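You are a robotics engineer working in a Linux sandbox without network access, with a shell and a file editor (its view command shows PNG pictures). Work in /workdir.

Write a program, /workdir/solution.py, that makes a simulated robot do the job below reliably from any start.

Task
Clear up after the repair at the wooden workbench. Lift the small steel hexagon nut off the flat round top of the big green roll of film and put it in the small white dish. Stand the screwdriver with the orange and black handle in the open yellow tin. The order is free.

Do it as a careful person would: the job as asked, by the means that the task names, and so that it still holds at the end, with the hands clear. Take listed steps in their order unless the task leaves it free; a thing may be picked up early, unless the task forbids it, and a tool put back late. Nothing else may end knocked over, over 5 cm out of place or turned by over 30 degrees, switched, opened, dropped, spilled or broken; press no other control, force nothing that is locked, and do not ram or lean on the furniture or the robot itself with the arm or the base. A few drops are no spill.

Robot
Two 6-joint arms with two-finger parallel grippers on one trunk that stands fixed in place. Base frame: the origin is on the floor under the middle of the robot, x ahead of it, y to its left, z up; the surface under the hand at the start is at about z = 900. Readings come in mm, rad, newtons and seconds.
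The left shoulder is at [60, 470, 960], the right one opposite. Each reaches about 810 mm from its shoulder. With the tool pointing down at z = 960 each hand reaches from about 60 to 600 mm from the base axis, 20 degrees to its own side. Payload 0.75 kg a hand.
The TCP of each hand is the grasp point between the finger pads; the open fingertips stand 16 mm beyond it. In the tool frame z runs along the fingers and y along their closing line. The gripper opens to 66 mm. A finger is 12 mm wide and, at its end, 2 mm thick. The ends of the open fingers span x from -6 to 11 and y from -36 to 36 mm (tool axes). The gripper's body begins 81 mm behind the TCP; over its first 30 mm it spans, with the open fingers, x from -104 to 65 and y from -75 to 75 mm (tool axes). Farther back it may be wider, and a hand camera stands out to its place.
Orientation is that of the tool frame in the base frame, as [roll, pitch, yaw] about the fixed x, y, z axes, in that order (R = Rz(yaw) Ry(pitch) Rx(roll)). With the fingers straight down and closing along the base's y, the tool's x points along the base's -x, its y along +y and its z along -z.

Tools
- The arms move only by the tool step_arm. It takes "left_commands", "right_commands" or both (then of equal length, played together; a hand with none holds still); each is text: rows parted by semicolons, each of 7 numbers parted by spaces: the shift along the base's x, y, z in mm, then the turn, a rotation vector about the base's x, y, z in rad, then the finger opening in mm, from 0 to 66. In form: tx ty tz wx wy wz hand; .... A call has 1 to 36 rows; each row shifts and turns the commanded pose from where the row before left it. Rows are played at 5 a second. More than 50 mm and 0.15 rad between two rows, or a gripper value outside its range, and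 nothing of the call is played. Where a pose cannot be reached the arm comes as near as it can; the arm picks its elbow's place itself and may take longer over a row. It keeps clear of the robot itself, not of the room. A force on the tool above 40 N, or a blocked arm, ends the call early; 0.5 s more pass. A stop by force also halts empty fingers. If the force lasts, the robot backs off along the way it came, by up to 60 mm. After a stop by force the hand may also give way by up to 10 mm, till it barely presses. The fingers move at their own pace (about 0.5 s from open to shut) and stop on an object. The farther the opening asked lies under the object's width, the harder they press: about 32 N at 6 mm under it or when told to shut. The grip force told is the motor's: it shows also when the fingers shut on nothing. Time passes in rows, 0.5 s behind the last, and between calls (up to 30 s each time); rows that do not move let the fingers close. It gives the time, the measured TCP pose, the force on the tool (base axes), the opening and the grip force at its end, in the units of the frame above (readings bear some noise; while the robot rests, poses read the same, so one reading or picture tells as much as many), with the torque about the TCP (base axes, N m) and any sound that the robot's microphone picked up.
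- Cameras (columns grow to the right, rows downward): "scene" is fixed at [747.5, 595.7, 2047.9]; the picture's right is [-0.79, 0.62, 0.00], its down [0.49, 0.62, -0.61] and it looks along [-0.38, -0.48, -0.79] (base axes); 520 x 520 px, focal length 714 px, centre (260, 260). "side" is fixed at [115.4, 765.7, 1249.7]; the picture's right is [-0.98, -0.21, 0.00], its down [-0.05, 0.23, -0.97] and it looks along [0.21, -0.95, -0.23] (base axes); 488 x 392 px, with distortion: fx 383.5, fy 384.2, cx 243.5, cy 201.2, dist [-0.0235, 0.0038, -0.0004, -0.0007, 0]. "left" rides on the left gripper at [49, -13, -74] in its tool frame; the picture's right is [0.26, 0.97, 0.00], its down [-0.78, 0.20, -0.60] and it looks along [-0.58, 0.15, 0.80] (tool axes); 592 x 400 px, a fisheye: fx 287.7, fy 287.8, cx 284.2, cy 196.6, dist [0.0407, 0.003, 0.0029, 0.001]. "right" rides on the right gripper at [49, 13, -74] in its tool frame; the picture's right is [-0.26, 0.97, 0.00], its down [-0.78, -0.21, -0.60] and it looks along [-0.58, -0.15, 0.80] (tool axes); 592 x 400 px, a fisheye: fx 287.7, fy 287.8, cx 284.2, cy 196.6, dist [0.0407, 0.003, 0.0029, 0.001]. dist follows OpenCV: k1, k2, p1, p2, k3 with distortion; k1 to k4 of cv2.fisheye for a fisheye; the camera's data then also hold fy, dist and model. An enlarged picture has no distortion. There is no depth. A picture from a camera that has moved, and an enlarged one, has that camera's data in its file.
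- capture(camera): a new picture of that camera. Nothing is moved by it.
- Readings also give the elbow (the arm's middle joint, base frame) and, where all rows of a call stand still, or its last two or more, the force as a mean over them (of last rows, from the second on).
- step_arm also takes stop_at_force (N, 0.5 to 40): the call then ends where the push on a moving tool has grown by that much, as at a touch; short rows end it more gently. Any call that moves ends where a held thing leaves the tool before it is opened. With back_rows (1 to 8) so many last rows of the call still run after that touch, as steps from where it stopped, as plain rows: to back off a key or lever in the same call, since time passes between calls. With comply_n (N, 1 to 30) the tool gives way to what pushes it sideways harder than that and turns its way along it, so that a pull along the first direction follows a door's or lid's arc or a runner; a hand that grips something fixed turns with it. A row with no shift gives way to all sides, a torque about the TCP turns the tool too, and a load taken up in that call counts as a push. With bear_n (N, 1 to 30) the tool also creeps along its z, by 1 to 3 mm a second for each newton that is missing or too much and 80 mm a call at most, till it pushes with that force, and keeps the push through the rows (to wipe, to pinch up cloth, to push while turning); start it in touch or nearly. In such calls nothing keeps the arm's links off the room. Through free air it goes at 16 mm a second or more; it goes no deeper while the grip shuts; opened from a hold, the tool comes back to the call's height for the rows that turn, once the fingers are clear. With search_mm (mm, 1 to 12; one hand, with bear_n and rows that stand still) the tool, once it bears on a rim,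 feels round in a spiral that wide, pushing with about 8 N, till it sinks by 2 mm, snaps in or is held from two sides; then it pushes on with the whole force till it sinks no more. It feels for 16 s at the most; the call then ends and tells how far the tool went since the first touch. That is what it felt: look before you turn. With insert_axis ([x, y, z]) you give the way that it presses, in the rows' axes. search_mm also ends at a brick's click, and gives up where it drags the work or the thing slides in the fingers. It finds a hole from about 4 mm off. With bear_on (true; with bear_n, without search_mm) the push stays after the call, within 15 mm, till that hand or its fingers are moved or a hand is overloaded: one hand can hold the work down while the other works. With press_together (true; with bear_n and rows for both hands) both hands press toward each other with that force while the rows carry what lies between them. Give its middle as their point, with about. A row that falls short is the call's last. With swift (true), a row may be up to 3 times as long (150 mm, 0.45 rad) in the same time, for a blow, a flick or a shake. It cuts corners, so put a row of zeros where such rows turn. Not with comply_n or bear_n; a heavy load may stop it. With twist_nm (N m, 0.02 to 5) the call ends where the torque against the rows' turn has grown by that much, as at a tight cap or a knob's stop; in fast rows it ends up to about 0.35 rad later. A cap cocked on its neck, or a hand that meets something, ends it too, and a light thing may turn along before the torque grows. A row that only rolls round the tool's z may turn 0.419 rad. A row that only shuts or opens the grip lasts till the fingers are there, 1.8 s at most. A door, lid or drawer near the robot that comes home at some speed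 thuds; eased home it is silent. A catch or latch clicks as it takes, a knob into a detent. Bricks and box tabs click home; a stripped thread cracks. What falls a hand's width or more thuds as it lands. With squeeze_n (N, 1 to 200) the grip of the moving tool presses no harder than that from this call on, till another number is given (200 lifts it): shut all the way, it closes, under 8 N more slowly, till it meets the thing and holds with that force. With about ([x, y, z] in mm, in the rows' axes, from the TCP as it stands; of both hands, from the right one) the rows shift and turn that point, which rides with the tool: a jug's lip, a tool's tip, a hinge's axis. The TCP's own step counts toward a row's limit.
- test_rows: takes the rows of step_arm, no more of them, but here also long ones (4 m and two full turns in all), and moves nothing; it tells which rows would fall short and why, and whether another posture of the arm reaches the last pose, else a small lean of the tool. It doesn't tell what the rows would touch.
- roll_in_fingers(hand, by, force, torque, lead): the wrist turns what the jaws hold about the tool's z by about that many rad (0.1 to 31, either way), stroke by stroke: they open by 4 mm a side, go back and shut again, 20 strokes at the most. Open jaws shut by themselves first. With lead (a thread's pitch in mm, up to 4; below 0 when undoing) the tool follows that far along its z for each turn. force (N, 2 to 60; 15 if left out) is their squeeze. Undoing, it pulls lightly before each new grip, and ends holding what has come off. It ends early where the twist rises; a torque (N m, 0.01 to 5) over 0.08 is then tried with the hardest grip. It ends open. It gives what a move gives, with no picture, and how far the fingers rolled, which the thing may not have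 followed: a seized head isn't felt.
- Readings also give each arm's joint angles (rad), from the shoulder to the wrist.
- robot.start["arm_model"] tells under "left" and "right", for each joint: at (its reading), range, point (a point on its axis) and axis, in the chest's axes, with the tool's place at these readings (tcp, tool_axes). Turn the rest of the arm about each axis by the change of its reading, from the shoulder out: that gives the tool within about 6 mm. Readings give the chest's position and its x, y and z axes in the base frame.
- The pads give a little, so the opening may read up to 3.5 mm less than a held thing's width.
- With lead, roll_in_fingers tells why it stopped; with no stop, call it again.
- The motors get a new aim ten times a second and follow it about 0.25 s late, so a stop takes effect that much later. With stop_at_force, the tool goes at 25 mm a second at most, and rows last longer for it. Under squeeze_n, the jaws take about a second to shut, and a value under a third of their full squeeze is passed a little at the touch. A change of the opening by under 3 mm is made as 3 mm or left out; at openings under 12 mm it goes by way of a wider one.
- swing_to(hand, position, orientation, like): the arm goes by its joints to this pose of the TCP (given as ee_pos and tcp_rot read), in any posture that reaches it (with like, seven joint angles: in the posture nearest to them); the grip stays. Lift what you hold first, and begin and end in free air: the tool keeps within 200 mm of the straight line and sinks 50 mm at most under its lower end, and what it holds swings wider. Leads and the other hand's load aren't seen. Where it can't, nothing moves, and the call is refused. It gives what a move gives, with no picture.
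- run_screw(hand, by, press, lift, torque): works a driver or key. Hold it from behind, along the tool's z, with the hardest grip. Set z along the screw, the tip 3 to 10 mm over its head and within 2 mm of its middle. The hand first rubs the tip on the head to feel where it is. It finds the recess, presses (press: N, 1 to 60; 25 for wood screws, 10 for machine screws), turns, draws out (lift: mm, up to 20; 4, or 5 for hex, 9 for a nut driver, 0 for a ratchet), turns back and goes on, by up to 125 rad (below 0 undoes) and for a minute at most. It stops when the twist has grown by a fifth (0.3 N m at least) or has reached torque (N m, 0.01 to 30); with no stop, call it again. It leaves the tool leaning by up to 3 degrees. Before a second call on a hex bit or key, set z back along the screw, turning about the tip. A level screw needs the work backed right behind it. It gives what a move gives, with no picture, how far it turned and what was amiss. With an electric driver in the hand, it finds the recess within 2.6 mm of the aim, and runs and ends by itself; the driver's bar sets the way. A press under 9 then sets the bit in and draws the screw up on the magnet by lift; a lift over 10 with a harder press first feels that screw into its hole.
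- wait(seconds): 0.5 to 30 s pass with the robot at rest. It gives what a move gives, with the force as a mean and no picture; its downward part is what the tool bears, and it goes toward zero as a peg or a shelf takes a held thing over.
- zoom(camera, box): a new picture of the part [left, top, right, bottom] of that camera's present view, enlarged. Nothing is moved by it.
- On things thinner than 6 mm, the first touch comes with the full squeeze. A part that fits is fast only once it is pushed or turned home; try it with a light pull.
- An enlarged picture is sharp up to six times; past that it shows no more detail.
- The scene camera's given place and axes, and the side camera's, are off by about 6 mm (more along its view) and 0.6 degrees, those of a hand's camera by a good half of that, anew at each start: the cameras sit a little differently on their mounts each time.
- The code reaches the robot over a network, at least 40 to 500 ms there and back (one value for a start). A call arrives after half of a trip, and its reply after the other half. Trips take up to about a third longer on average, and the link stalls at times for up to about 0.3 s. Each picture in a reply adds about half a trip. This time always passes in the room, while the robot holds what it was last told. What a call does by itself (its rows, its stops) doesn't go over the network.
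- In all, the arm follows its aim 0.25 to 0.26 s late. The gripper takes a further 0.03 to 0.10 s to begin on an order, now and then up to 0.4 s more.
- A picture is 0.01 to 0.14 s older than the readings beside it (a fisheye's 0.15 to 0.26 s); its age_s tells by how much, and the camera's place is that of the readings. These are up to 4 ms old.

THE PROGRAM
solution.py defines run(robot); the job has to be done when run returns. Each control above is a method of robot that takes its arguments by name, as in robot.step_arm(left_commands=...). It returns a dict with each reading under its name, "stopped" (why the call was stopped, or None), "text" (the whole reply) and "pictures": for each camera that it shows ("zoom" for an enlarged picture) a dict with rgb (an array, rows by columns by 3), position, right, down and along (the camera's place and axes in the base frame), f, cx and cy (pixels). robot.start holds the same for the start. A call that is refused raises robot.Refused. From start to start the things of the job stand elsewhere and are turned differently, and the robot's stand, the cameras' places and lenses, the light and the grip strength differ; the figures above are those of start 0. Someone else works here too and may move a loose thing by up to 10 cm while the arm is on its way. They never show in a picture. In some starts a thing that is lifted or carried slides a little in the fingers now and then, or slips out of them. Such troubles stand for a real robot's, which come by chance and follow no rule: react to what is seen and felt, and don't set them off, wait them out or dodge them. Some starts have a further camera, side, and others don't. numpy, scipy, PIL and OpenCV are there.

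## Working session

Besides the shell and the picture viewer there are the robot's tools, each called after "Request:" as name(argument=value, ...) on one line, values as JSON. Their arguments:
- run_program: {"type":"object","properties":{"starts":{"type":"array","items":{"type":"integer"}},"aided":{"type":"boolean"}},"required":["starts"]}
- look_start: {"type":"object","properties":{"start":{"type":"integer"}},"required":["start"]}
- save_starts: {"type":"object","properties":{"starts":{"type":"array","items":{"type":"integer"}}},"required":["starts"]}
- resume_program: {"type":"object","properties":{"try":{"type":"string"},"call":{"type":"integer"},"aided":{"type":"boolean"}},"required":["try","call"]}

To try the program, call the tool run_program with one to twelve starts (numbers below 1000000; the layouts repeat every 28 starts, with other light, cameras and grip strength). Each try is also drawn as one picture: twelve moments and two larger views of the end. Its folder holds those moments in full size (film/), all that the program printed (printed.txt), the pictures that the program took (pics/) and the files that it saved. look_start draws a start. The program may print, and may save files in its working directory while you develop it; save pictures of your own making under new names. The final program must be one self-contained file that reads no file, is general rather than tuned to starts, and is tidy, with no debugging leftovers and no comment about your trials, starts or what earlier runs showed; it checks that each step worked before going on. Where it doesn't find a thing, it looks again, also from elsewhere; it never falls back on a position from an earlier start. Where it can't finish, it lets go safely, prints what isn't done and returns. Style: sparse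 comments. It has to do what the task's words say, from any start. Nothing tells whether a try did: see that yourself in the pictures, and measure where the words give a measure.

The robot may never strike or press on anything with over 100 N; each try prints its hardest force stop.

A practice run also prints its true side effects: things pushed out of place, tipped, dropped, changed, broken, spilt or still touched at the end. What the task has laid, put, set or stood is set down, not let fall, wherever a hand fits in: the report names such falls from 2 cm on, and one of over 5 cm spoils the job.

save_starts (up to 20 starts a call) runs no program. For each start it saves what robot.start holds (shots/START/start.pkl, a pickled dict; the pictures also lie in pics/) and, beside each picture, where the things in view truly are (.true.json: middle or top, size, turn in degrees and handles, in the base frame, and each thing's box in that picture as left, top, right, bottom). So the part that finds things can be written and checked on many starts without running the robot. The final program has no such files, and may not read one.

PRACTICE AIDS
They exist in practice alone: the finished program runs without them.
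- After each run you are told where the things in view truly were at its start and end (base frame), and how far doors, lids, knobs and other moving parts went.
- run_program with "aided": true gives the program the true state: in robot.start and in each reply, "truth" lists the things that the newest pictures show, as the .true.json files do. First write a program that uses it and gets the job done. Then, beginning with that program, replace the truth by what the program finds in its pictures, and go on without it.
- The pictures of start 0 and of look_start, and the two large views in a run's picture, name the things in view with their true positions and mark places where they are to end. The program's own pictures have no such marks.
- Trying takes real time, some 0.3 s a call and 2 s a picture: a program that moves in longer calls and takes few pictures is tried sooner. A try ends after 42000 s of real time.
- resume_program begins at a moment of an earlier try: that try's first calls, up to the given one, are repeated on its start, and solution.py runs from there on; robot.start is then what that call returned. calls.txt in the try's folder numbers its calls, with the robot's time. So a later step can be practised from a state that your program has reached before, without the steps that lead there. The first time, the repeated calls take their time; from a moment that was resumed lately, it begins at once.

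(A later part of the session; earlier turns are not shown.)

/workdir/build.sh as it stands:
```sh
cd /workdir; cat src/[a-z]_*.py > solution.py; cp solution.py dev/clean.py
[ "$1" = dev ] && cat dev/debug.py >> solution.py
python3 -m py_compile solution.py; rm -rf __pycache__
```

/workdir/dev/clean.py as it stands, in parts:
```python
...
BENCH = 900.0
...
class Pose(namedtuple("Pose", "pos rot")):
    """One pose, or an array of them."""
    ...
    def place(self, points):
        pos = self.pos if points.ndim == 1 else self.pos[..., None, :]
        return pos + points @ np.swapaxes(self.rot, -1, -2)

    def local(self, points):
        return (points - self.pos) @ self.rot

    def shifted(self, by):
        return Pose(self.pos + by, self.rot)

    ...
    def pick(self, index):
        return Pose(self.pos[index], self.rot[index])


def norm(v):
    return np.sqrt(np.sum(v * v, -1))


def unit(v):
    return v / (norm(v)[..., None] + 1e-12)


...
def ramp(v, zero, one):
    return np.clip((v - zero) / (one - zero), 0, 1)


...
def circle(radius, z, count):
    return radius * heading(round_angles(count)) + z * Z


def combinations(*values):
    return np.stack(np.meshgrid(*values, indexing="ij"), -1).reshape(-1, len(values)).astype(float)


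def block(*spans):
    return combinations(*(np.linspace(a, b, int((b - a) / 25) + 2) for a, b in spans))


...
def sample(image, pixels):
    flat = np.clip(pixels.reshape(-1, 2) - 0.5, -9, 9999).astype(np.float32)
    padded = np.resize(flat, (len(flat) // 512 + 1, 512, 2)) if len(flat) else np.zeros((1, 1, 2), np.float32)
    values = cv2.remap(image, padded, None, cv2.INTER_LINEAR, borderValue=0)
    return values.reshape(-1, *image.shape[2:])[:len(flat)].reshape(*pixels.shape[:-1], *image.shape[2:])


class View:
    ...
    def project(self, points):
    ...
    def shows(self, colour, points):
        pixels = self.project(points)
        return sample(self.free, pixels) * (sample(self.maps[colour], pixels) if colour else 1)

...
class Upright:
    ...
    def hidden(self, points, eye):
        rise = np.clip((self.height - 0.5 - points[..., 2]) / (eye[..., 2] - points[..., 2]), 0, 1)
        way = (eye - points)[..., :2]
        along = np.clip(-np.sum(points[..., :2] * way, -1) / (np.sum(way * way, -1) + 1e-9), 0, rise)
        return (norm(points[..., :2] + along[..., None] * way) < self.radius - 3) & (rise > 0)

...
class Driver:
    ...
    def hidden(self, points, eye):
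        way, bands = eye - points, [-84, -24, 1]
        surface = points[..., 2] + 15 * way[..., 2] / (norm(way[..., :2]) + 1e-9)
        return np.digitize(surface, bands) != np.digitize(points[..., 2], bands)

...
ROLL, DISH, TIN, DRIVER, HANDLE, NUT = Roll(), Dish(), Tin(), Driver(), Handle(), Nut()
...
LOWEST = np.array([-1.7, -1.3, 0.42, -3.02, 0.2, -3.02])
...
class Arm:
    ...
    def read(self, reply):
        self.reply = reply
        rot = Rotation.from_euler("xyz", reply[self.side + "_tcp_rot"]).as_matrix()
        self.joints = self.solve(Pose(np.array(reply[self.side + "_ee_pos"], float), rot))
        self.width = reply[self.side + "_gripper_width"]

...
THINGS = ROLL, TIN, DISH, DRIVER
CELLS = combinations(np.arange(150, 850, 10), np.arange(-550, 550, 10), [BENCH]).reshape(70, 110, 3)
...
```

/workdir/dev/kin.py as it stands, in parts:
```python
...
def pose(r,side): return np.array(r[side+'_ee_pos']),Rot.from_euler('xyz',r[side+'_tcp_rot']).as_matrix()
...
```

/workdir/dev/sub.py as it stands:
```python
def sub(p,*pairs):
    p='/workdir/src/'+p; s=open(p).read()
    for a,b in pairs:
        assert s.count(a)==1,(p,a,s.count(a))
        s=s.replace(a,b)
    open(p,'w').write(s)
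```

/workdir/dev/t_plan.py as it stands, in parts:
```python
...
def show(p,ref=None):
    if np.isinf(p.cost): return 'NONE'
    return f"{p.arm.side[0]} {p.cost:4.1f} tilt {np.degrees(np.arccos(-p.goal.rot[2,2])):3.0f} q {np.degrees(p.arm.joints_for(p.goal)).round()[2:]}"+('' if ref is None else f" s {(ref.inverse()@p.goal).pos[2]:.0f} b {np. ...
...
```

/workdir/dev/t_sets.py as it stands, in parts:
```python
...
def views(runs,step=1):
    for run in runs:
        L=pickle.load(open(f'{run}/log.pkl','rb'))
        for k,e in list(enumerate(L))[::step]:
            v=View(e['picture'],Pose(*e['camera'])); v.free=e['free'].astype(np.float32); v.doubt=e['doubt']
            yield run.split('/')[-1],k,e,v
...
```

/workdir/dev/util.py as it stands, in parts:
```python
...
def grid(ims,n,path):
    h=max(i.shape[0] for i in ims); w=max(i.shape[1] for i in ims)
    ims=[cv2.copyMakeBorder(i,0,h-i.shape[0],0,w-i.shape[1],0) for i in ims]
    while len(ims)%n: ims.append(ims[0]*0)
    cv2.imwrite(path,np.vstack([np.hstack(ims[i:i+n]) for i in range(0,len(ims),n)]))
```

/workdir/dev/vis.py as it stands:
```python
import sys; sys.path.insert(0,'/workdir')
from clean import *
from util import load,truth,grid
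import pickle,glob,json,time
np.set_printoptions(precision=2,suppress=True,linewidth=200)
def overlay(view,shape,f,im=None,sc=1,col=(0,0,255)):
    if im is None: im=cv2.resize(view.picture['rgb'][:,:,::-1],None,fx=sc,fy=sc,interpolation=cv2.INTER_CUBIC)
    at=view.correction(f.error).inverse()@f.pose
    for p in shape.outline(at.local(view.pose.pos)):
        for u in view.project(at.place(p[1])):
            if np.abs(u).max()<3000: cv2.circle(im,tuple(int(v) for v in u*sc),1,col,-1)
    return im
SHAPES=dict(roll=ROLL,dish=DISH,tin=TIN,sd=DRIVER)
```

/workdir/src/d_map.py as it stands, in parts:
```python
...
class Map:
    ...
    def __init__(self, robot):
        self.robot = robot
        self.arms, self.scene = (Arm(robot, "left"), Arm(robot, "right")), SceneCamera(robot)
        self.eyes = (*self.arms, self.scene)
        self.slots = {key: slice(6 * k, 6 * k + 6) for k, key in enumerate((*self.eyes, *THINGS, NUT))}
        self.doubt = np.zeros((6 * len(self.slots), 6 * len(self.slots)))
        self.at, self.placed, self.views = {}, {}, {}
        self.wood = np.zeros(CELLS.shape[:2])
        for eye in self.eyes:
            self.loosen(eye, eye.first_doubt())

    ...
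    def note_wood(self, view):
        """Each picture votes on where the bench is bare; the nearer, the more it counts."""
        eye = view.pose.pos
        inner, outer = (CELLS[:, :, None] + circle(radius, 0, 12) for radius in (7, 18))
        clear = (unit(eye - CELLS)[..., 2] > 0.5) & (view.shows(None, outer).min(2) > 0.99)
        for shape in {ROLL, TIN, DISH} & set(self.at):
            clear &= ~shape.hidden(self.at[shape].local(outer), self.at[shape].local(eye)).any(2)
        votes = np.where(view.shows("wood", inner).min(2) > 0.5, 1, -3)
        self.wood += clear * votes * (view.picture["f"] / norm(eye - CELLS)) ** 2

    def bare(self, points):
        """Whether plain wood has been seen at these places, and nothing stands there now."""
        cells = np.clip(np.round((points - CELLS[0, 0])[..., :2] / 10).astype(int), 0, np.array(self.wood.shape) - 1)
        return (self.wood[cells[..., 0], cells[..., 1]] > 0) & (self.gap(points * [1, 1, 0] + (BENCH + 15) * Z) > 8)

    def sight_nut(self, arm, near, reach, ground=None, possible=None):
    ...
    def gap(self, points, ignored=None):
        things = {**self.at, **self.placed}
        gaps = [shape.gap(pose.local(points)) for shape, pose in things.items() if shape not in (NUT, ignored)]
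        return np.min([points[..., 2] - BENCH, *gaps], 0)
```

```bash
cd /workdir && cat src/f_job.py
```

```text
# ---------------------------------------------------------------- the job

PAD = 3.4
TIPS = combinations([-1.4, 8.1], [0], [16])
LEAN = np.radians(20)
DETOUR, AWKWARD = 6.0, 18.0


def lowered(rot, point, to, lowest, level):
    """Tool poses that bring point over to, with the lowest of the given points on that level."""
    pos = to - rot @ point
    pos[:, 2] = level - np.min(rot[:, 2] @ lowest.T, 1)
    return Pose(pos, rot)


def driver_grips(places, pitches, rolls=(0,), skews=(0,), flips=(0,)):
    """Tool poses in the screwdriver's frame, and their costs; angles in degrees."""
    place, pitch, roll, skew, flip = combinations(places, *map(np.radians, (pitches, rolls, skews, flips))).T
    rot = about(Z, roll) @ about(Y, np.pi / 2 - pitch) @ about(Z, skew + flip)
    pos = np.outer(place, Z) - PAD * rot[..., 0] - (6 + 18 * np.abs(roll) * (place < 0))[:, None] * rot[..., 2]
    return Pose(pos, rot), np.abs(place + 58) / 30 + 2 * (pitch - 0.15) ** 2 + 12 * roll ** 2 + 8 * skew ** 2


def leaning(tin, side, lean, off, spin=0.0):
    """Poses of the screwdriver with its tip on the tin's floor, off the middle away from the side it leans to."""
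    rot = about(Z, side) @ about(Y, lean) @ about(Z, spin) @ about(X, np.pi)
    return Pose(tin.pos + TIN.floor * Z - off[:, None] * heading(side) - DRIVER.half * rot[..., 2], rot)


class Job(Bench):
    tin_home = None

    def holder(self):
        return next((arm for arm in self.arms if arm.load), None)

    def check_hold(self, arm):
        if arm.load and arm.width < min(0.6 * arm.load.width, arm.load.width - 2):
            shape, pose = arm.load[:2]
            self.put(shape, shape.fallen(arm.tool @ pose))
            arm.load = None
            raise Trouble(f"the {shape.name} has slipped out")

    def seize(self, shape, plan, within, widths):
        if np.isinf(plan.cost):
            raise Trouble(f"no hand gets at the {shape.name}")
        arm = plan.arm
        self.withdraw(arm)
        arm.grip(plan.opening)
        self.close_in(shape, plan, [0.3, 0, 0, 0], within)
        arm.grip(0)
        if not widths[0] < arm.width < widths[1]:
            arm.grip(plan.opening)
            raise Trouble(f"the fingers have missed the {shape.name}")
        if shape is DRIVER:
            self.wood[DRIVER.gap(self.at[DRIVER].local(CELLS)) < 25] = 1
        held = shape.gripped(arm.tool.inverse() @ self.at.pop(shape))
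        arm.load = Load(shape, held, arm.width, True, plan._replace(goal=arm.tool))
        return arm

    def take(self, shape, plan, within, widths):
        arm = self.seize(shape, plan, within, widths)
        self.withdraw(arm)
        self.check_hold(arm)
        return arm

    def release(self, arm, opening, into=None):
        self.check_hold(arm)
        shape, pose = arm.load[:2]
        if into is TIN:
            self.placed[shape] = arm.tool @ pose
        elif not into:
            self.put(shape, shape.fallen(arm.tool @ pose))
        arm.load = None
        arm.grip(opening)
        self.withdraw(arm)
        arm.grip(WIDE)

    def lay_down(self, arm):
        """Lays what the hand holds on bare wood, or else back where it lay."""
        self.sight(self.scene)
        plan = self.plan_driver_down(arm, arm.load.pose, arm.width) if arm.load.shape is DRIVER else self.plan_nut_aside(arm)
        plan = plan if np.isfinite(plan.cost) else arm.load.source
        lying = plan.goal @ arm.load.pose
        self.travel(arm, plan.goal.shifted(plan.way))
        for stage in (0.3, 0):
            self.sight(arm)
            goal = lying @ arm.load.pose.inverse()
            arm.refuge = goal.shifted(plan.way)
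            arm.move(goal.shifted(stage * plan.way), 2 + 10 * stage)
        arm.refuge = goal.shifted(-100 * goal.rot[:, 2])
        self.release(arm, min(arm.width + 26, WIDE))

    # ------------------------------------------------------------ the nut

    def plan_nut_grasp(self, arm):
        nut = self.at[NUT]
        flat, skew, pitch = combinations(round_angles(6), [-0.2, 0, 0.2], np.radians(np.arange(-45, 46, 5))).T
        rot = nut.rot @ downward(flat + skew, pitch)
        goals = lowered(rot, np.array([PAD, 0, 13]), nut.pos, TIPS, nut.pos[2] + 2)
        cost = 8 * skew ** 2 + 3 * pitch ** 2 + 3 * (1 - unit((goals @ arm.mount).pos - nut.pos)[:, 2])
        return self.choose(arm, goals, -80 * rot[..., 2], cost + 3 * (arm is not self.active), 40)

    def plan_nut_down(self, arm, centre, offsets):
        azimuth, pitch, k = combinations(round_angles(24), np.radians(np.arange(-40, 41, 8)), range(len(offsets))).T
        rot, offset, nut = downward(azimuth, pitch), offsets[k.astype(int)], arm.load.pose
        corners = nut.place(np.vstack([circle(NUT.radius, z, 6) for z in (0, NUT.height)]))
        goals = lowered(rot, corners.mean(0), centre + offset, np.vstack([TIPS, corners]), centre[2] + 2)
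        cost = norm(offset) / 15 + pitch ** 2 + 8 * (1 - (rot @ nut.rot)[:, 2, 2])
        return self.choose(arm, goals, -90 * rot[..., 2], cost, 28)

    def plan_nut_aside(self, arm):
        spots = combinations(np.arange(340, 600, 50), np.arange(-260, 260, 50), [BENCH])
        spots = spots[self.bare(spots[:, None] + circle(35, 0, 8)).all(1)]
        return cheapest(self.plan_nut_down(arm, spot, ORIGIN[None]) for spot in spots)

    def nut_shows(self, arm):
        eye, ahead = arm.camera.pos, arm.camera.rot[:, 2]
        below = np.r_[(eye + ahead * (eye[2] - BENCH) / max(-ahead[2], 0.7))[:2], BENCH]
        return self.sight_nut(arm, self.top(ROLL), 96, "pale") or self.sight_nut(arm, below, 220, "wood", self.bare)

    def clear_nut(self):
        """Takes the nut one round further and tells whether it is seen in the dish."""
        arm = self.holder()
        if not arm:
            self.find(DISH)
            if self.sight_nut(self.active, self.at[DISH].pos + DISH.floor * Z, 30):
                return True
            if ROLL not in self.at:
                self.find(ROLL)
            self.find(NUT, self.nut_shows, self.top(ROLL) - 40 * X)
            arm = self.take(NUT, cheapest(self.plan_nut_grasp(arm) for arm in self.arms), 1.5, (4, 21))
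        offsets = np.vstack([ORIGIN, circle(8, 0, 6), circle(15, 0, 8)])
        plan = self.plan_nut_down(arm, self.at[DISH].pos + DISH.floor * Z, offsets)
        if np.isinf(plan.cost):
            self.lay_down(arm)
        else:
            self.close_in(DISH, plan, [0.5, 0.1, 0], 1.5)
            self.release(arm, arm.width + 12, DISH)
        return False

    # ------------------------------------------------------------ the tin, where it is in the way

    def plan_rim_grasp(self, by):
        side, quarter, pitch = combinations(round_angles(16), [-1, 1], np.radians(np.arange(-30, 31, 10))).T
        rot = downward(side + quarter * np.pi / 2, pitch)
        wall = self.at[TIN].pos + (TIN.radius - 1) * heading(side) + (TIN.height - 18) * Z
        goals = Pose(wall - rot @ [PAD, 0, 16], rot)
        ways = -70 * rot[..., 2]
        return cheapest(self.choose(arm, goals, ways, 6 * pitch ** 2, 28, [by, by + ways]) for arm in self.arms)

    def carry_tin(self, to):
        plan = self.plan_rim_grasp(to.pos - self.at[TIN].pos)
        arm = self.seize(TIN, plan, 2.5, (-1, 8))
        start, by = arm.tool, (to.pos - (arm.tool @ arm.load.pose).pos) * [1, 1, 0]
        try:
            for shift in (12 * Z, by + 12 * Z, by):
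                arm.move(start.shifted(shift), 3)
        finally:
            arm.refuge = arm.tool.shifted(plan.way)
            self.release(arm, plan.opening)

    def grasp_cost_with_tin_at(self, pose):
        real, self.at[TIN] = self.at[TIN], pose
        cost = self.plan_driver_grasp().cost
        self.at[TIN] = real
        return cost

    def set_tin_aside(self, cost):
        """Does so if that makes the screwdriver much easier to take than cost says, and tells whether it did."""
        home = self.at[TIN]
        free = [home.shifted(by) for by in circle(110, 0, 12) if self.bare(home.pos + by + circle(52, 0, 12)).all()]
        self.tin_home = home
        costs = [self.grasp_cost_with_tin_at(pose) + self.plan_rim_grasp(pose.pos - home.pos).cost / 3 for pose in free]
        if min(costs, default=np.inf) >= cost - 3:
            self.tin_home = None
            return False
        self.carry_tin(free[np.argmin(costs)])
        return True

    def put_tin_back(self):
        for _ in range(3):
            self.find(TIN)
            if norm(self.at[TIN].pos - self.tin_home.pos) < 15:
                self.tin_home = None
                return
            if self.gap(self.tin_home.place(circle(32, 15, 16)), TIN).min() < 10:
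                break
            self.carry_tin(self.tin_home)
        raise Trouble("the tin isn't back in its place")

    # ------------------------------------------------------------ the screwdriver

    def plan_standing(self, arm, held):
        side, lean, off, spin = combinations(round_angles(12), [LEAN], [20], round_angles(24)).T
        goals = leaning(self.at[TIN], side, lean, off, spin).shifted(4 * Z) @ held.inverse()
        ways = 20 * heading(side) + (TIN.height + 25) * Z
        return self.choose(arm, goals, ways, 4 * goals.rot[:, 2, 1] ** 2, WIDE, [-90 * goals.rot[..., 2]])

    def plan_grasp(self, arm, opening, *choices):
        grips, cost = driver_grips(*choices)
        goals = self.at[DRIVER] @ grips
        lowest = goals.place(Fingers(opening).sections()[:, 0].reshape(-1, 3))[..., 2].min(1)
        goals = goals.shifted(np.outer(np.clip(BENCH + 2 - lowest, 0, 4), Z))
        cost = cost + 2 * ramp(np.abs(unit((grips @ arm.mount).pos - grips.pos)[:, 2]), 0.85, 1)
        ways = (-100 * unit(grips.rot[..., 2] * [1, 1, share]) @ self.at[DRIVER].rot.T for share in (1, 0.4))
        return cheapest(self.choose(arm, goals, way, cost + 0.3 * k, opening) for k, way in enumerate(ways))

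    def plan_driver_grasp(self):
        """A grasp from which it goes straight into the tin, else any by which it can be laid nearer."""
        plans = []
        for arm in self.arms:
            for pitch in np.arange(-30, 41, 5):
                plan = self.plan_grasp(arm, 58, [-70, -58, -45], [pitch], np.arange(-16, 17, 4))
                if plan.cost < cheapest(plans).cost:
                    then = self.plan_standing(arm, plan.goal.inverse() @ self.at[DRIVER])
                    plans.append(plan._replace(cost=plan.cost + then.cost))
        for arm in self.arms if cheapest(plans).cost > DETOUR else ():
            for opening, places, most in ((58, [-80, -58, -38, -12], 16), (28, [20, 50], 24)):
                rolls, skews = np.arange(-most, most + 1, 4), np.arange(-30, 31, 15)
                plan = self.plan_grasp(arm, opening, places, np.arange(-55, 51, 5), rolls, skews, [0, 180])
                if plan.cost + DETOUR < cheapest(plans).cost:
                    then = self.plan_driver_down(arm, plan.goal.inverse() @ self.at[DRIVER], opening - 26)
                    plans.append(plan._replace(cost=plan.cost + DETOUR + then.cost / 3))
        return cheapest(plans)

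    def plan_driver_down(self, arm, held, width):
        """A place on bare wood where the screwdriver is easy to take for the tin."""
        tin = self.tin_home or self.at[TIN]
        x, y, yaw = combinations(np.arange(330, 620, 25), np.arange(-290, 200, 25), round_angles(24)).T
        lying = Pose(np.stack([x, y, np.full_like(x, DRIVER.level + 2)], 1), about(Z, yaw) @ about(Y, np.pi / 2))
        patch = lying.place(block((0, 0), (-32, 32), (-115, 115)))
        lying = lying.pick(self.bare(patch).all(1) & (norm(patch - tin.pos).min(1) > 62))
        again = lying @ driver_grips([-58], [10])[0].pick(0)
        q = min(self.arms, key=lambda taker: norm(taker.shoulder - tin.pos)).joints_for(again)
        body = again.place(BODY)
        gap = np.minimum(self.gap(body, TIN), TIN.gap(tin.local(body))).min(1)
        cost = 8 * np.sum(ramp(np.minimum(q - LOWEST, HIGHEST - q), 0.6, 0) ** 2, 1) + 6 * ramp(gap, 50, 0)
        k, roll = combinations(np.argsort(cost)[:600], np.linspace(-0.4, 0.4, 5)).T
        goals = lying.pick(k.astype(int)) @ Pose(ORIGIN, about(Z, roll)) @ held.inverse()
        cost = cost[k.astype(int)] + 12 * goals.rot[:, 2, 1] ** 2
        ways = np.tile(60 * Z, (len(cost), 1))
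        return self.choose(arm, goals, ways, cost, min(width + 26, WIDE), [-100 * goals.rot[..., 2]])

    def face_tin(self, arm, hover):
        """Goes to a pose near hover from which the tin's rim shows past the fingers and the handle."""
        offsets = combinations(np.arange(-120, 121, 30), np.arange(-120, 121, 30), [10, 50])
        goals = Pose(hover.pos + offsets, np.tile(hover.rot, (len(offsets), 1, 1)))
        rim = (arm.tool @ goals.inverse() @ self.at[TIN]).place(circle(TIN.radius, TIN.height, 24))
        shown = self.views[arm].shows(None, rim).mean(1)
        plan = self.choose(arm, goals, 0 * offsets, norm(offsets) / 60 + 8 * ramp(shown, 0.6, 0), arm.width)
        self.travel(arm, plan.goal if np.isfinite(plan.cost) else hover)

    def standing(self, arm):
        """Whether the hand's last view shows the handle where it rests with the tip in the tin."""
        side, off = combinations(round_angles(60), [10, 20, 30, 38]).T
        found = search(self.views[arm], HANDLE, leaning(self.at[TIN], side, 0.255 + 0.008 * off, off))
        if not found or sureness(found) < 0.42:
            return False
        self.at.pop(DRIVER, None)
        self.placed[DRIVER] = found.pose
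        return True

    def stand_driver(self):
        """Takes the screwdriver one round further and tells whether it is seen standing in the tin."""
        arm = self.holder()
        if not arm:
            self.find(TIN)
            if self.standing(self.active):
                return True
            self.find(DRIVER)
            if self.tin_home and self.grasp_cost_with_tin_at(self.tin_home) < AWKWARD:
                self.put_tin_back()
                return False
            plan = self.plan_driver_grasp()
            if plan.cost > AWKWARD and not self.tin_home and self.set_tin_aside(plan.cost):
                return False
            arm = self.take(DRIVER, plan, 2.5, (1.5, 40))
        self.sight(arm)
        plan = self.plan_standing(arm, arm.load.pose)
        by_handle = arm.load.seen and arm.load.pose.rot[0, 2] < -0.6 and arm.load.pose.inverse().pos[2] < -25
        if self.tin_home or np.isinf(plan.cost) or not by_handle:
            self.lay_down(arm)
            return False
        self.face_tin(arm, plan.goal.shifted(plan.way))
        self.track(arm, TIN)
        plan = self.plan_standing(arm, arm.load.pose)
        if np.isinf(plan.cost):
            raise Trouble("the hand doesn't get over the tin")
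        standing = self.at[TIN].inverse() @ plan.goal @ arm.load.pose
        self.travel(arm, plan.goal.shifted(plan.way))
        for stage in (0.55, 0.12, 0):
            self.track(arm, TIN)
            goal = self.at[TIN] @ standing @ arm.load.pose.inverse()
            arm.refuge = goal.shifted(plan.way)
            arm.move(goal.shifted(stage * plan.way), 3.5 + 20 * stage)
        self.check_hold(arm)
        arm.refuge = goal.shifted(-90 * goal.rot[:, 2])
        self.release(arm, WIDE, TIN)
        self.sight(arm, TIN)
        return self.standing(arm)

    # ------------------------------------------------------------ the whole

    def recover(self):
        for arm in self.arms:
            with suppress(Trouble):
                self.check_hold(arm)
            self.withdraw(arm)
            if not arm.load and arm.opening < WIDE:
                arm.grip(WIDE)

    def clear_hands(self):
        if self.holder():
            self.lay_down(self.holder())
        if self.tin_home:
            self.put_tin_back()
        for arm in self.arms:
            self.park(arm)
        return True

    def attempt(self, step, rounds):
        for _ in range(rounds):
            try:
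                self.recover()
                if step():
                    return True
            except (Trouble, self.robot.Refused) as why:
                print(f"Trying again: {why}")
        return False


def run(robot):
    job = Job(robot)
    job.attempt(job.clear_hands, 3)
    for step, what in ((job.clear_nut, "the nut is in the dish"), (job.stand_driver, "the screwdriver stands in the tin")):
        done = not job.holder() and job.attempt(step, 12)
        print("Done:" if done else "Not done:", what)
        if not done:
            job.attempt(job.clear_hands, 4)
    if not job.attempt(job.clear_hands, 4):
        print("Not done: the hands are clear")
```

```bash
cd /workdir && cat dev/t_wood.py; cat dev/debug.py; cat dev/sub.py; cat dev/lg.sh; ls; ls runs* 2>/dev/null | head -50
```

```text
from t_sets import *
names={s.name:s for s in (*THINGS,NUT)}
class M: pass
out=[]
for r in sys.argv[1:]:
    m=M(); m.wood=np.zeros(CELLS.shape[:2])
    for run,k,e,view in views(['../runs/'+r]):
        m.at={names[n]:Pose(*v) for n,v in e['at'].items()}
        Map.note_wood(m,view)
        if e['load'] and e['load'][0]=='screwdriver': break
    im=cv2.cvtColor(cv2.resize((np.sign(m.wood)*80+100).astype(np.uint8),None,fx=5,fy=5,interpolation=0),cv2.COLOR_GRAY2BGR)
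    for n,t in e['truth'].items():
        p=np.array(t.get('centre') or t['top']); u=((p-CELLS[0,0])/2+2.5).astype(int).tolist(); cv2.circle(im,(u[1],u[0]),2,(0,0,255),-1); cv2.putText(im,n[:8],(u[1],u[0]),0,.4,(0,0,255))
    out.append(im)
grid(out,3,'/tmp/show.jpg')


# ==== debugging hooks (development builds only)
import pickle, time, traceback
np.set_printoptions(precision=1, suppress=True, linewidth=220)
_OUT = open('log.txt', 'w', buffering=1); _print = print
def print(*a):
    _print(*a, file=_OUT)
    if a and str(a[0]).lstrip().startswith(('Done', 'Not done', 'Trying', 'STOP', 'TEXT', 'Trace', 'cpu', 'MOVED', 'the ')): _print(*a)
_LOG = []; _S = {'truth': {}, 'ims': [], 'fits': [], 'clock': 0}
class _Robot:
    def __init__(s, r): s.r = r; s.start = r.start; s.Refused = r.Refused; s.note(r.start)
    def note(s, r):
        _S['clock'] = r.get('clock', _S['clock'])
        t = r.get('truth')
        if t:
            for x in t: _S['truth'][x['name']] = x
        for l in r['text'].split('\n'):
            if any(k in l.lower() for k in ('sound', 'heard', 'thud', 'short')): print('   TEXT', l[:300])
        if r.get('stopped'): print('   STOP', r['stopped'], '|', [l for l in r['text'].split('\n') if 'force' in l][:6])
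        return r
    def __getattr__(s, n): return lambda **k: s.note(getattr(s.r, n)(**k))
def _true(shape):
    T = _S['truth']
    try:
        if shape is NUT: return np.array(T['nut']['centre']) - 4 * Z
        if shape is DISH: return np.r_[T['oven dish']['top'][:2], 900]
        if shape is TIN: return np.r_[T['tea tin']['centre'][:2], 900]
        if shape is DRIVER: return np.array(T['cross screwdriver']['centre'])
    except KeyError: pass
_fit = fit
def fit(view, shape, pose, *a, **k):
    f = _fit(view, shape, pose, *a, **k)
    at = f.pose
    px = view.project(at.place(np.vstack([p[1] for p in shape.outline(at.local(view.pose.pos))])))
    _S['fits'].append((getattr(shape, 'name', 'fingers'), f, px)); return f
_match = match_nut
def match_nut(view, near, reach, *a):
    p, m = _match(view, near, reach, *a); print(f'     match_nut reach {reach}: {m:.2f}', p and p.pos); return p, m
def _picture(view, tag):
    im = np.ascontiguousarray(view.picture['rgb'][:, :, ::-1]); best = {}
    for n, f, px in _S['fits']:
        if n not in best or f.support > best[n][0].support: best[n] = f, px
    c, _ = cv2.findContours((view.free < .5).astype(np.uint8), cv2.RETR_LIST, cv2.CHAIN_APPROX_SIMPLE); cv2.drawContours(im, c, -1, (120, 60, 60), 1)
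    for n, (f, px) in best.items():
        for u in px:
            if 0 <= u[0] < im.shape[1] and 0 <= u[1] < im.shape[0]: im[max(int(u[1]) - 1, 0):int(u[1]) + 1, max(int(u[0]) - 1, 0):int(u[0]) + 1] = (255, 0, 255) if f.support > .6 else (255, 255, 0)
    cv2.putText(im, f"{len(_S['ims'])} {tag}", (4, 16), 0, .55, (0, 0, 255), 2)
    _S['ims'].append(cv2.resize(im, (592, 400)) if im.shape[:2] != (400, 592) else im); _S['fits'] = []
    return ' '.join(f'{n[:4]} {f.support:.2f}/{f.seen:.2f}' for n, (f, _) in best.items() if f.support > 0)
_sight = Map.sight
def sight(self, eye, target=None):
    _S['fits'] = []; r = None; side = getattr(eye, 'side', 'scene'); load = eye.load and (eye.load.shape.name, tuple(eye.load.pose))
    before = {k.name: tuple(v) for k, v in self.at.items()}
    try: r = _sight(self, eye, target); return r
    finally:
        n = target.name if target else '-'; view = self.views[eye]
        e = dict(picture=view.picture, side=side, target=n, truth=dict(_S['truth']), before=before, at={k.name: tuple(v) for k, v in self.at.items()}, camera=tuple(eye.camera), load=load, doubt=view.doubt, free=view.free > .5)
        if side != 'scene': e.update(reading=tuple(eye.chain(eye.joints)[2]), mount=tuple(eye.mount), width=eye.width, offsets=eye.offsets)
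        _LOG.append(e)
        errs = ' '.join(f'{k.name[:3]}{(self.at[k].pos - _true(k))[:2]}' for k in self.at if _true(k) is not None) if _S['truth'] else ' '.join(f'{k.name[:3]}{v.pos[:2].round()}' for k, v in self.at.items())
        print(f"[{_S['clock']}] #{len(_S['ims'])} {side} {n} {r} |", _picture(view, n), '|', errs, *(('| dq', np.degrees(eye.offsets), 'tcp', eye.tool.pos) if side != 'scene' else ()))
        if eye.load and eye.load.shape is DRIVER:
            p = eye.load.pose; t = _true(DRIVER); print('     load s', p.inverse().pos, 'axis', (p.rot[:, 2] * 100).round(), 'err', '' if t is None else (eye.tool @ p).pos - t)
Map.sight = sight
_sn = Map.sight_nut
def sight_nut(self, arm, *a):
    _S['fits'] = []; r = _sn(self, arm, *a)
    for n, f, px in _S['fits']:
        t = _true(NUT); print(f'     nut fit {f.support:.2f}/{f.seen:.2f} at', self.at[NUT].pos if r else None, 'err', self.at[NUT].pos - t if r and t is not None else '', 'tcp', arm.tool.pos)
        im = _S['ims'][-1]
        for u in px.astype(int):
            if 0 <= u[0] < 592 and 0 <= u[1] < 400: im[u[1], u[0]] = (0, 0, 255)
    return r
Map.sight_nut = sight_nut
_put = Map.put
def put(self, shape, pose):
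    if shape in self.at: print('     MOVED', shape.name, self.at[shape].pos, '->', pose.pos)
    _put(self, shape, pose)
Map.put = put
_standing = Job.standing
def standing(self, arm):
    _S['fits'] = []; r = _standing(self, arm); print('     standing', r, [f'{f.support:.2f}/{f.seen:.2f}' for _, f, _ in _S['fits']], self.placed[DRIVER].rot[:, 2] * 100 if r else ''); return r
Job.standing = standing
_steer = Arm.steer
def steer(self, aims, pace):
    _steer(self, aims, pace); _S.setdefault('lags', []).append(((self.joints - self.aim) * 1000).round())
Arm.steer = steer
_move = Arm.move
def move(self, goal, *a, **k):
    _S['lags'] = []; d = goal.pos - self.tool.pos; _move(self, goal, *a, **k)
    print(f"[{_S['clock']}]   move by {d} x{len(_S['lags'])} left {self.tool.pos - goal.pos} lag {_S['lags'][0]} {_S['lags'][-1]} w {self.width}")
Arm.move = move
_swing = Bench.swing
def swing(self, arm, q):
    _swing(self, arm, q); print(f"[{_S['clock']}]   swing {arm.side} to {np.degrees(q).round()} left {arm.tool.pos - arm.pose_at(q).pos} lag {_S['lags'][-1]} w {arm.width}")
Bench.swing = swing
_grip = Arm.grip
def grip(self, o): _grip(self, o); print(f"[{_S['clock']}]   grip {o:.0f} -> {self.width}")
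Arm.grip = grip
_take = Job.seize
def take(self, shape, plan, *a):
    plan.arm and print(f"take {shape.name} {plan.arm.side} cost {plan.cost:.1f} z {(plan.goal.rot[:, 2] * 100).round()} x {(plan.goal.rot[:, 0] * 100).round()} rel {(self.at[shape].inverse() @ plan.goal).pos}"); return _take(self, shape, plan, *a)
Job.seize = take
_lay = Job.lay_down
def lay_down(self, arm):
    print('lay down'); cv2.imwrite('wood.png', (self.wood > 0).astype(np.uint8) * 255); return _lay(self, arm)
Job.lay_down = lay_down
_run = run
def run(robot):
    t0 = time.process_time()
    try: _run(_Robot(robot))
    except Exception: print(traceback.format_exc())
    print('cpu', round(time.process_time() - t0), 'clock', _S['clock'])
    pickle.dump(_LOG, open('log.pkl', 'wb'))
    ims = _S['ims']
    for k in range(0, len(ims), 12):
        part = ims[k:k + 12]; part += [part[0] * 0] * (-len(part) % 3)
        cv2.imwrite(f'sheet{k // 12}.jpg', np.vstack([np.hstack(part[i:i + 3]) for i in range(0, len(part), 3)]), [cv2.IMWRITE_JPEG_QUALITY, 88])
def sub(p,*pairs):
    p='/workdir/src/'+p; s=open(p).read()
    for a,b in pairs:
        assert s.count(a)==1,(p,a,s.count(a))
        s=s.replace(a,b)
    open(p,'w').write(s)
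# usage: lg.sh run from_pattern nlines
grep -v "scene - False" /workdir/runs/$1/log.txt | sed -n "/$2/,\$p" | head -${3:-40} | sed -E 's/ lag \[[^]]*\]( \[[^]]*\])?//; s/\| (tin|dis|scr|nut)\[.*\| dq/| dq/; s/  +/ /g' | cut -c1-200
build.sh
dev
old
pics
runs
shots
solution.py
src
start0
003_start0
004_start0
005_start0
006_start16
007_start16
008_start16
009_start15
010_start15
011_start1
012_start1
013_start8
014_start1
015_start1
015_start3
016_start1
016_start3
017_start0
017_start1
017_start2
017_start4
017_start5
017_start6
017_start7
017_start9
018_start11
018_start20
018_start21
018_start25
018_start7
018_start8
019_start10
019_start11
019_start12
019_start13
019_start14
019_start36
020_start17
020_start18
020_start19
020_start36
021_start36
021_start64
021_start92
022_start36
022_start64
022_start92
```

```bash
cd /workdir/dev && cat t_sets.py | head -40; cat > t_wood2.py <<'EOF'
from t_sets import *
names={s.name:s for s in (*THINGS,NUT)}
out=[]
for r in sys.argv[1:]:
    yes=np.zeros(CELLS.shape[:2]); tot=yes.copy(); best=yes.copy(); flat=np.zeros((*CELLS.shape[:2],3))
    for run,k,e,view in views(['../runs/'+r]):
        at={names[n]:Pose(*v) for n,v in e['at'].items()}
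        eye = view.pose.pos
        inner, outer = (CELLS[:, :, None] + circle(radius, 0, 12) for radius in (7, 18))
        clear = (unit(eye - CELLS)[..., 2] > 0.5) & (view.shows(None, outer).min(2) > 0.99)
        for shape in {ROLL, TIN, DISH} & set(at):
            clear &= ~shape.hidden(at[shape].local(outer), at[shape].local(eye)).any(2)
        w=clear*(view.picture["f"] / norm(eye - CELLS)) ** 2
        yes+=w*view.shows("wood", inner).min(2); tot+=w
        flat+=w[...,None]*sample(view.rgb,view.project(CELLS))
        if e['load'] and e['load'][0]=='screwdriver': break
    sh=yes/(tot+1e-6)
    im=cv2.cvtColor(cv2.resize((sh*255).astype(np.uint8),None,fx=4,fy=4,interpolation=0),cv2.COLOR_GRAY2BGR)
    for n,t in e['truth'].items():
        p=np.array(t.get('centre') or t['top']); u=((p-CELLS[0,0])/2.5+2).astype(int).tolist(); cv2.circle(im,(u[1],u[0]),2,(0,0,255),-1); cv2.putText(im,n[:8],(u[1],u[0]),0,.4,(0,0,255))
    out.append(im); out.append(cv2.resize((flat/(tot[...,None]+1e-6))[...,::-1].astype(np.uint8),None,fx=4,fy=4,interpolation=0))
grid(out,4,'/tmp/show.jpg')
EOF
python3 t_wood2.py 019_start12 018_start21 018_start25 022_start36 019_start11 022_start64
```

```text
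# true vs false fits on logged pictures
from vis import *
from t_err import world
BY={s.name:s for s in (*THINGS,NUT)}
def views(runs,step=1):
    for run in runs:
        L=pickle.load(open(f'{run}/log.pkl','rb'))
        for k,e in list(enumerate(L))[::step]:
            v=View(e['picture'],Pose(*e['camera'])); v.free=e['free'].astype(np.float32); v.doubt=e['doubt']
            yield run.split('/')[-1],k,e,v
def match(v,sh,f): return colour_match(v,sh,f.pose.pick(None),sh.patches)[0]
if __name__=='__main__':
    rows=[]
    for run,k,e,v in views(sorted(sum([glob.glob('../runs/'+a) for a in sys.argv[1:]],[]))):
        if e['side']=='scene' and k%5: continue
        T=e['truth']
        try: W=world(T)
        except KeyError: continue
        for sh in THINGS:
            t=W[sh]; lying=sh is not DRIVER or abs(t.pos[2]-915)<4 and not e['load']
            if lying and sh.name in e['at'] and norm(e['at'][sh.name][0]-t.pos)<20:
                f=fit(v,sh,Pose(*e['at'][sh.name]))
                if f.seen>.15: rows.append((run,k,e['side'],sh.name,True,f.support,f.seen,match(v,sh,f),e['target']==sh.name))
            P=resting_poses(v,sh,(500,0),480); keep=(norm((P.pos-t.pos)[:,:2])>(40 if sh is not ROLL else 60))|(not lying)
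            f=search(v,sh,P.pick(keep)) if keep.any() else None
            if f and (norm((f.pose.pos-t.pos)[:2])>25 or not lying) and f.seen>.15: rows.append((run,k,e['side'],sh.name,False,f.support,f.seen,match(v,sh,f),False))
    pickle.dump(rows,open('/tmp/sets.pkl','wb'))
    for sh in THINGS:
        for side in('scene','hand'):
            rr=[r for r in rows if r[3]==sh.name and (r[2]=='scene')==(side=='scene')]
            t=np.array([r[5:8] for r in rr if r[4] and (r[8] or side=='scene')] or [[9,9,9]]); f=sorted([r for r in rr if not r[4]],key=lambda r:-r[5]*r[7])
            print(sh.name,side,len(t),'true support',np.percentile(t[:,0],[0,5,50]),'match',np.percentile(t[:,2],[0,5,20,50]))
            print('     false',len(f),'; '.join(f'{r[0][-3:]}#{r[1]} {r[5]:.2f}/{r[6]:.2f} m{r[7]:.2f}' for r in f[:5]),'| max support',max([r[5] for r in f]+[0]).__round__(2))
```

View /tmp/show.jpg

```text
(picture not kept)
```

```bash
cd /workdir
cd dev && python3 - <<'EOF'
from sub import sub
sub('d_map.py',
("        self.wood = np.zeros(CELLS.shape[:2])\n", "        self.wood, self.watched = np.zeros((2, *CELLS.shape[:2]))\n"),
('''        votes = np.where(view.shows("wood", inner).min(2) > 0.5, 1, -3)
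        self.wood += clear * votes * (view.picture["f"] / norm(eye - CELLS)) ** 2

    def bare(self, points):
        """Whether plain wood has been seen at these places, and nothing stands there now."""
        cells = np.clip(np.round((points - CELLS[0, 0])[..., :2] / 10).astype(int), 0, np.array(self.wood.shape) - 1)
        return (self.wood[cells[..., 0], cells[..., 1]] > 0) & (self.gap(points * [1, 1, 0] + (BENCH + 15) * Z) > 8)
''','''        votes = clear * (view.picture["f"] / norm(eye - CELLS)) ** 2
        self.wood += votes * view.shows("wood", inner).min(2)
        self.watched += votes

    def vacant(self, points):
        return self.gap(points * [1, 1, 0] + (BENCH + 15) * Z) > 8

    def clutter(self, patches):
        """A cost for putting something down on each of these patches; endless where it's surely not bare wood."""
        share = cv2.erode(self.wood / (self.watched + 1e-9), np.ones((3, 3)))
        cells = np.clip(np.round((patches - CELLS[0, 0])[..., :2] / 10).astype(int), 0, np.array(share.shape) - 1)
        least = np.min(share[cells[..., 0], cells[..., 1]] * self.vacant(patches), -1)
        return np.where(least < 0.3, np.inf, 10 * ramp(least, 0.85, 0.3))
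'''))
sub('f_job.py',
('''            self.wood[DRIVER.gap(self.at[DRIVER].local(CELLS)) < 25] = 1
''','''            under = DRIVER.gap(self.at[DRIVER].local(CELLS)) < 25
            self.wood[under] = self.watched[under] = 1
'''),
('''        spots = spots[self.bare(spots[:, None] + circle(35, 0, 8)).all(1)]
''','''        spots = spots[self.clutter(spots[:, None] + circle(25, 0, 8)) < 2]
'''),
('"wood", self.bare)','"wood", self.vacant)'),
('''        free = [home.shifted(by) for by in circle(110, 0, 12) if self.bare(home.pos + by + circle(52, 0, 12)).all()]
''','''        free = [home.shifted(by) for by in circle(110, 0, 12) if self.clutter(home.pos + by + circle(44, 0, 12)) < 3]
'''),
('''        patch = lying.place(block((0, 0), (-32, 32), (-115, 115)))
        lying = lying.pick(self.bare(patch).all(1) & (norm(patch - tin.pos).min(1) > 62))
        again''','''        patch = lying.place(combinations([0], [-26, 0, 26], np.linspace(-110, 110, 10)))
        cost = np.where(norm(patch - tin.pos).min(1) > 65, self.clutter(patch), np.inf)
        lying, cost = lying.pick(np.isfinite(cost)), cost[np.isfinite(cost)]
        again'''),
("        cost = 8 * np.sum(ramp(np.minimum(q - LOWEST","        cost += 8 * np.sum(ramp(np.minimum(q - LOWEST"),
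)
s=open('debug.py').read().replace("(self.wood > 0).astype(np.uint8) * 255","(255 * self.wood / (self.watched + 1e-9)).astype(np.uint8)")
open('debug.py','w').write(s)
EOF
cd .. && grep -n "bare(" src/*.py; sh build.sh dev
```

```text
(no output)
```

Request:
run_program(starts=[36,64,92,11,25], aided=true)

```text
start 36: the program ran to its end; ended at 273 s after 176 calls; force stops 0; side effects: none; picture: runs/023_start36/film.png
truly, at the start (base frame, mm): nut middle [594.0, 130.0, 1034.0], turned -90.0 degrees; oven dish top [499.0, 167.0, 904.0], turned 167.0 degrees; cross screwdriver middle [665.0, -94.0, 915.0], turned -99.0 degrees; tea tin middle [548.0, -187.0, 952.0], turned 74.0 degrees
truly, at the end (base frame, mm): nut middle [490.0, 162.0, 908.0], turned -14.0 degrees; oven dish top [499.0, 167.0, 904.0], turned 167.0 degrees; cross screwdriver middle [556.0, -174.0, 994.0], turned -123.0 degrees; tea tin middle [550.0, -185.0, 952.0], turned 74.0 degrees; hex key middle [559.0, -350.0, 902.0], turned -70.0 degrees; scrubbing brush middle [517.0, -750.0, 942.0], turned 0.0 degrees; rubber mallet middle [559.0, -500.0, 929.0], turned 0.0 degrees; drying dish middle [499.0, 167.0, 915.0], turned 167.0 degrees
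Done: the nut is in the dish
Done: the screwdriver stands in the tin
cpu 12 clock 273.4

start 64: the program ran to its end; ended at 254 s after 191 calls; force stops 0; side effects: none; picture: runs/023_start64/film.png
truly, at the start (base frame, mm): nut middle [594.0, 130.0, 1034.0], turned -90.0 degrees; oven dish top [499.0, 167.0, 904.0], turned 167.0 degrees; cross screwdriver middle [665.0, -94.0, 915.0], turned -99.0 degrees; tea tin middle [548.0, -187.0, 952.0], turned 74.0 degrees
truly, at the end (base frame, mm): nut middle [496.0, 170.0, 908.0], turned 119.0 degrees; oven dish top [499.0, 167.0, 904.0], turned 167.0 degrees; cross screwdriver middle [560.0, -193.0, 994.0], turned -176.0 degrees; tea tin middle [547.0, -193.0, 952.0], turned 70.0 degrees; hex key middle [559.0, -350.0, 902.0], turned -70.0 degrees; scrubbing brush middle [517.0, -750.0, 942.0], turned 0.0 degrees; rubber mallet middle [559.0, -500.0, 929.0], turned 0.0 degrees; drying dish middle [499.0, 167.0, 915.0], turned 167.0 degrees
Trying again: the nut isn't where it was
Done: the nut is in the dish
Done: the screwdriver stands in the tin
cpu 16 clock 254.3

start 92: the program ran to its end; ended at 215 s after 172 calls; force stops 0; side effects: none; picture: runs/023_start92/film.png
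truly, at the start (base frame, mm): nut middle [594.0, 130.0, 1034.0], turned -90.0 degrees; oven dish top [499.0, 167.0, 904.0], turned 167.0 degrees; cross screwdriver middle [665.0, -94.0, 915.0], turned -99.0 degrees; tea tin middle [548.0, -187.0, 952.0], turned 74.0 degrees; hex key middle [559.0, -350.0, 902.0], turned -70.0 degrees; scrubbing brush middle [517.0, -750.0, 942.0], turned 0.0 degrees; rubber mallet middle [559.0, -500.0, 929.0], turned 0.0 degrees; drying dish middle [499.0, 167.0, 915.0], turned 167.0 degrees
truly, at the end (base frame, mm): nut middle [504.0, 158.0, 908.0], turned -59.0 degrees; oven dish top [499.0, 167.0, 904.0], turned 167.0 degrees; cross screwdriver middle [558.0, -194.0, 994.0], turned 179.0 degrees; tea tin middle [545.0, -195.0, 952.0], turned 71.0 degrees; hex key middle [559.0, -350.0, 902.0], turned -70.0 degrees; scrubbing brush middle [517.0, -750.0, 942.0], turned 0.0 degrees; rubber mallet middle [559.0, -500.0, 929.0], turned 0.0 degrees; drying dish middle [499.0, 167.0, 915.0], turned 167.0 degrees
Done: the nut is in the dish
Done: the screwdriver stands in the tin
cpu 13 clock 215.4

start 11: the program ran to its end; ended at 172 s after 126 calls; force stops 0; side effects: none; picture: runs/023_start11/film.png
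truly, at the start (base frame, mm): nut middle [535.0, 205.0, 1034.0], turned -90.0 degrees; oven dish top [413.0, 60.0, 904.0], turned -65.0 degrees; cross screwdriver middle [550.0, -50.0, 915.0], turned 178.0 degrees; tea tin middle [577.0, -193.0, 952.0], turned 87.0 degrees; drying dish middle [413.0, 60.0, 915.0], turned -65.0 degrees; scrubbing brush middle [417.0, -700.0, 942.0], turned 0.0 degrees; hex key middle [500.0, -275.0, 902.0], turned -70.0 degrees; rubber mallet middle [500.0, -425.0, 929.0], turned 0.0 degrees; film roll middle [600.0, 205.0, 965.0], turned -90.0 degrees
truly, at the end (base frame, mm): nut middle [415.0, 58.0, 908.0], turned -91.0 degrees; oven dish top [413.0, 60.0, 904.0], turned -65.0 degrees; cross screwdriver middle [591.0, -191.0, 994.0], turned 179.0 degrees; tea tin middle [578.0, -193.0, 952.0], turned 87.0 degrees; scrubbing brush middle [417.0, -700.0, 942.0], turned 0.0 degrees; hex key middle [500.0, -275.0, 902.0], turned -70.0 degrees; rubber mallet middle [500.0, -425.0, 929.0], turned 0.0 degrees
Trying again: the nut isn't where it was
Done: the nut is in the dish
Done: the screwdriver stands in the tin
cpu 9 clock 172.0

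start 25: the program ran to its end; ended at 150 s after 111 calls; force stops 0; side effects: none; picture: runs/023_start25/film.png
truly, at the start (base frame, mm): nut middle [485.0, 215.0, 1034.0], turned -90.0 degrees; oven dish top [301.0, 91.0, 904.0], turned -131.0 degrees; cross screwdriver middle [471.0, 43.0, 915.0], turned -156.0 degrees; tea tin middle [437.0, -126.0, 952.0], turned 22.0 degrees; scrubbing brush middle [367.0, -700.0, 942.0], turned 0.0 degrees; rubber mallet middle [450.0, -415.0, 929.0], turned 0.0 degrees; hex key middle [450.0, -265.0, 902.0], turned -70.0 degrees; seal jaw middle [650.0, -385.0, 920.0], turned -96.0 degrees; pull wheel middle [650.0, -590.0, 930.0], turned -96.0 degrees
truly, at the end (base frame, mm): nut middle [301.0, 91.0, 908.0], turned -118.0 degrees; oven dish top [301.0, 91.0, 904.0], turned -131.0 degrees; cross screwdriver middle [451.0, -126.0, 994.0], turned -180.0 degrees; tea tin middle [438.0, -126.0, 952.0], turned 22.0 degrees; scrubbing brush middle [367.0, -700.0, 942.0], turned 0.0 degrees; rubber mallet middle [450.0, -415.0, 929.0], turned 0.0 degrees; hex key middle [450.0, -265.0, 902.0], turned -70.0 degrees; film roll middle [550.0, 215.0, 965.0], turned -90.0 degrees; seal jaw middle [650.0, -385.0, 920.0], turned -96.0 degrees; pull wheel middle [650.0, -590.0, 930.0], turned -96.0 degrees
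Done: the nut is in the dish
Done: the screwdriver stands in the tin
cpu 9 clock 149.9
```

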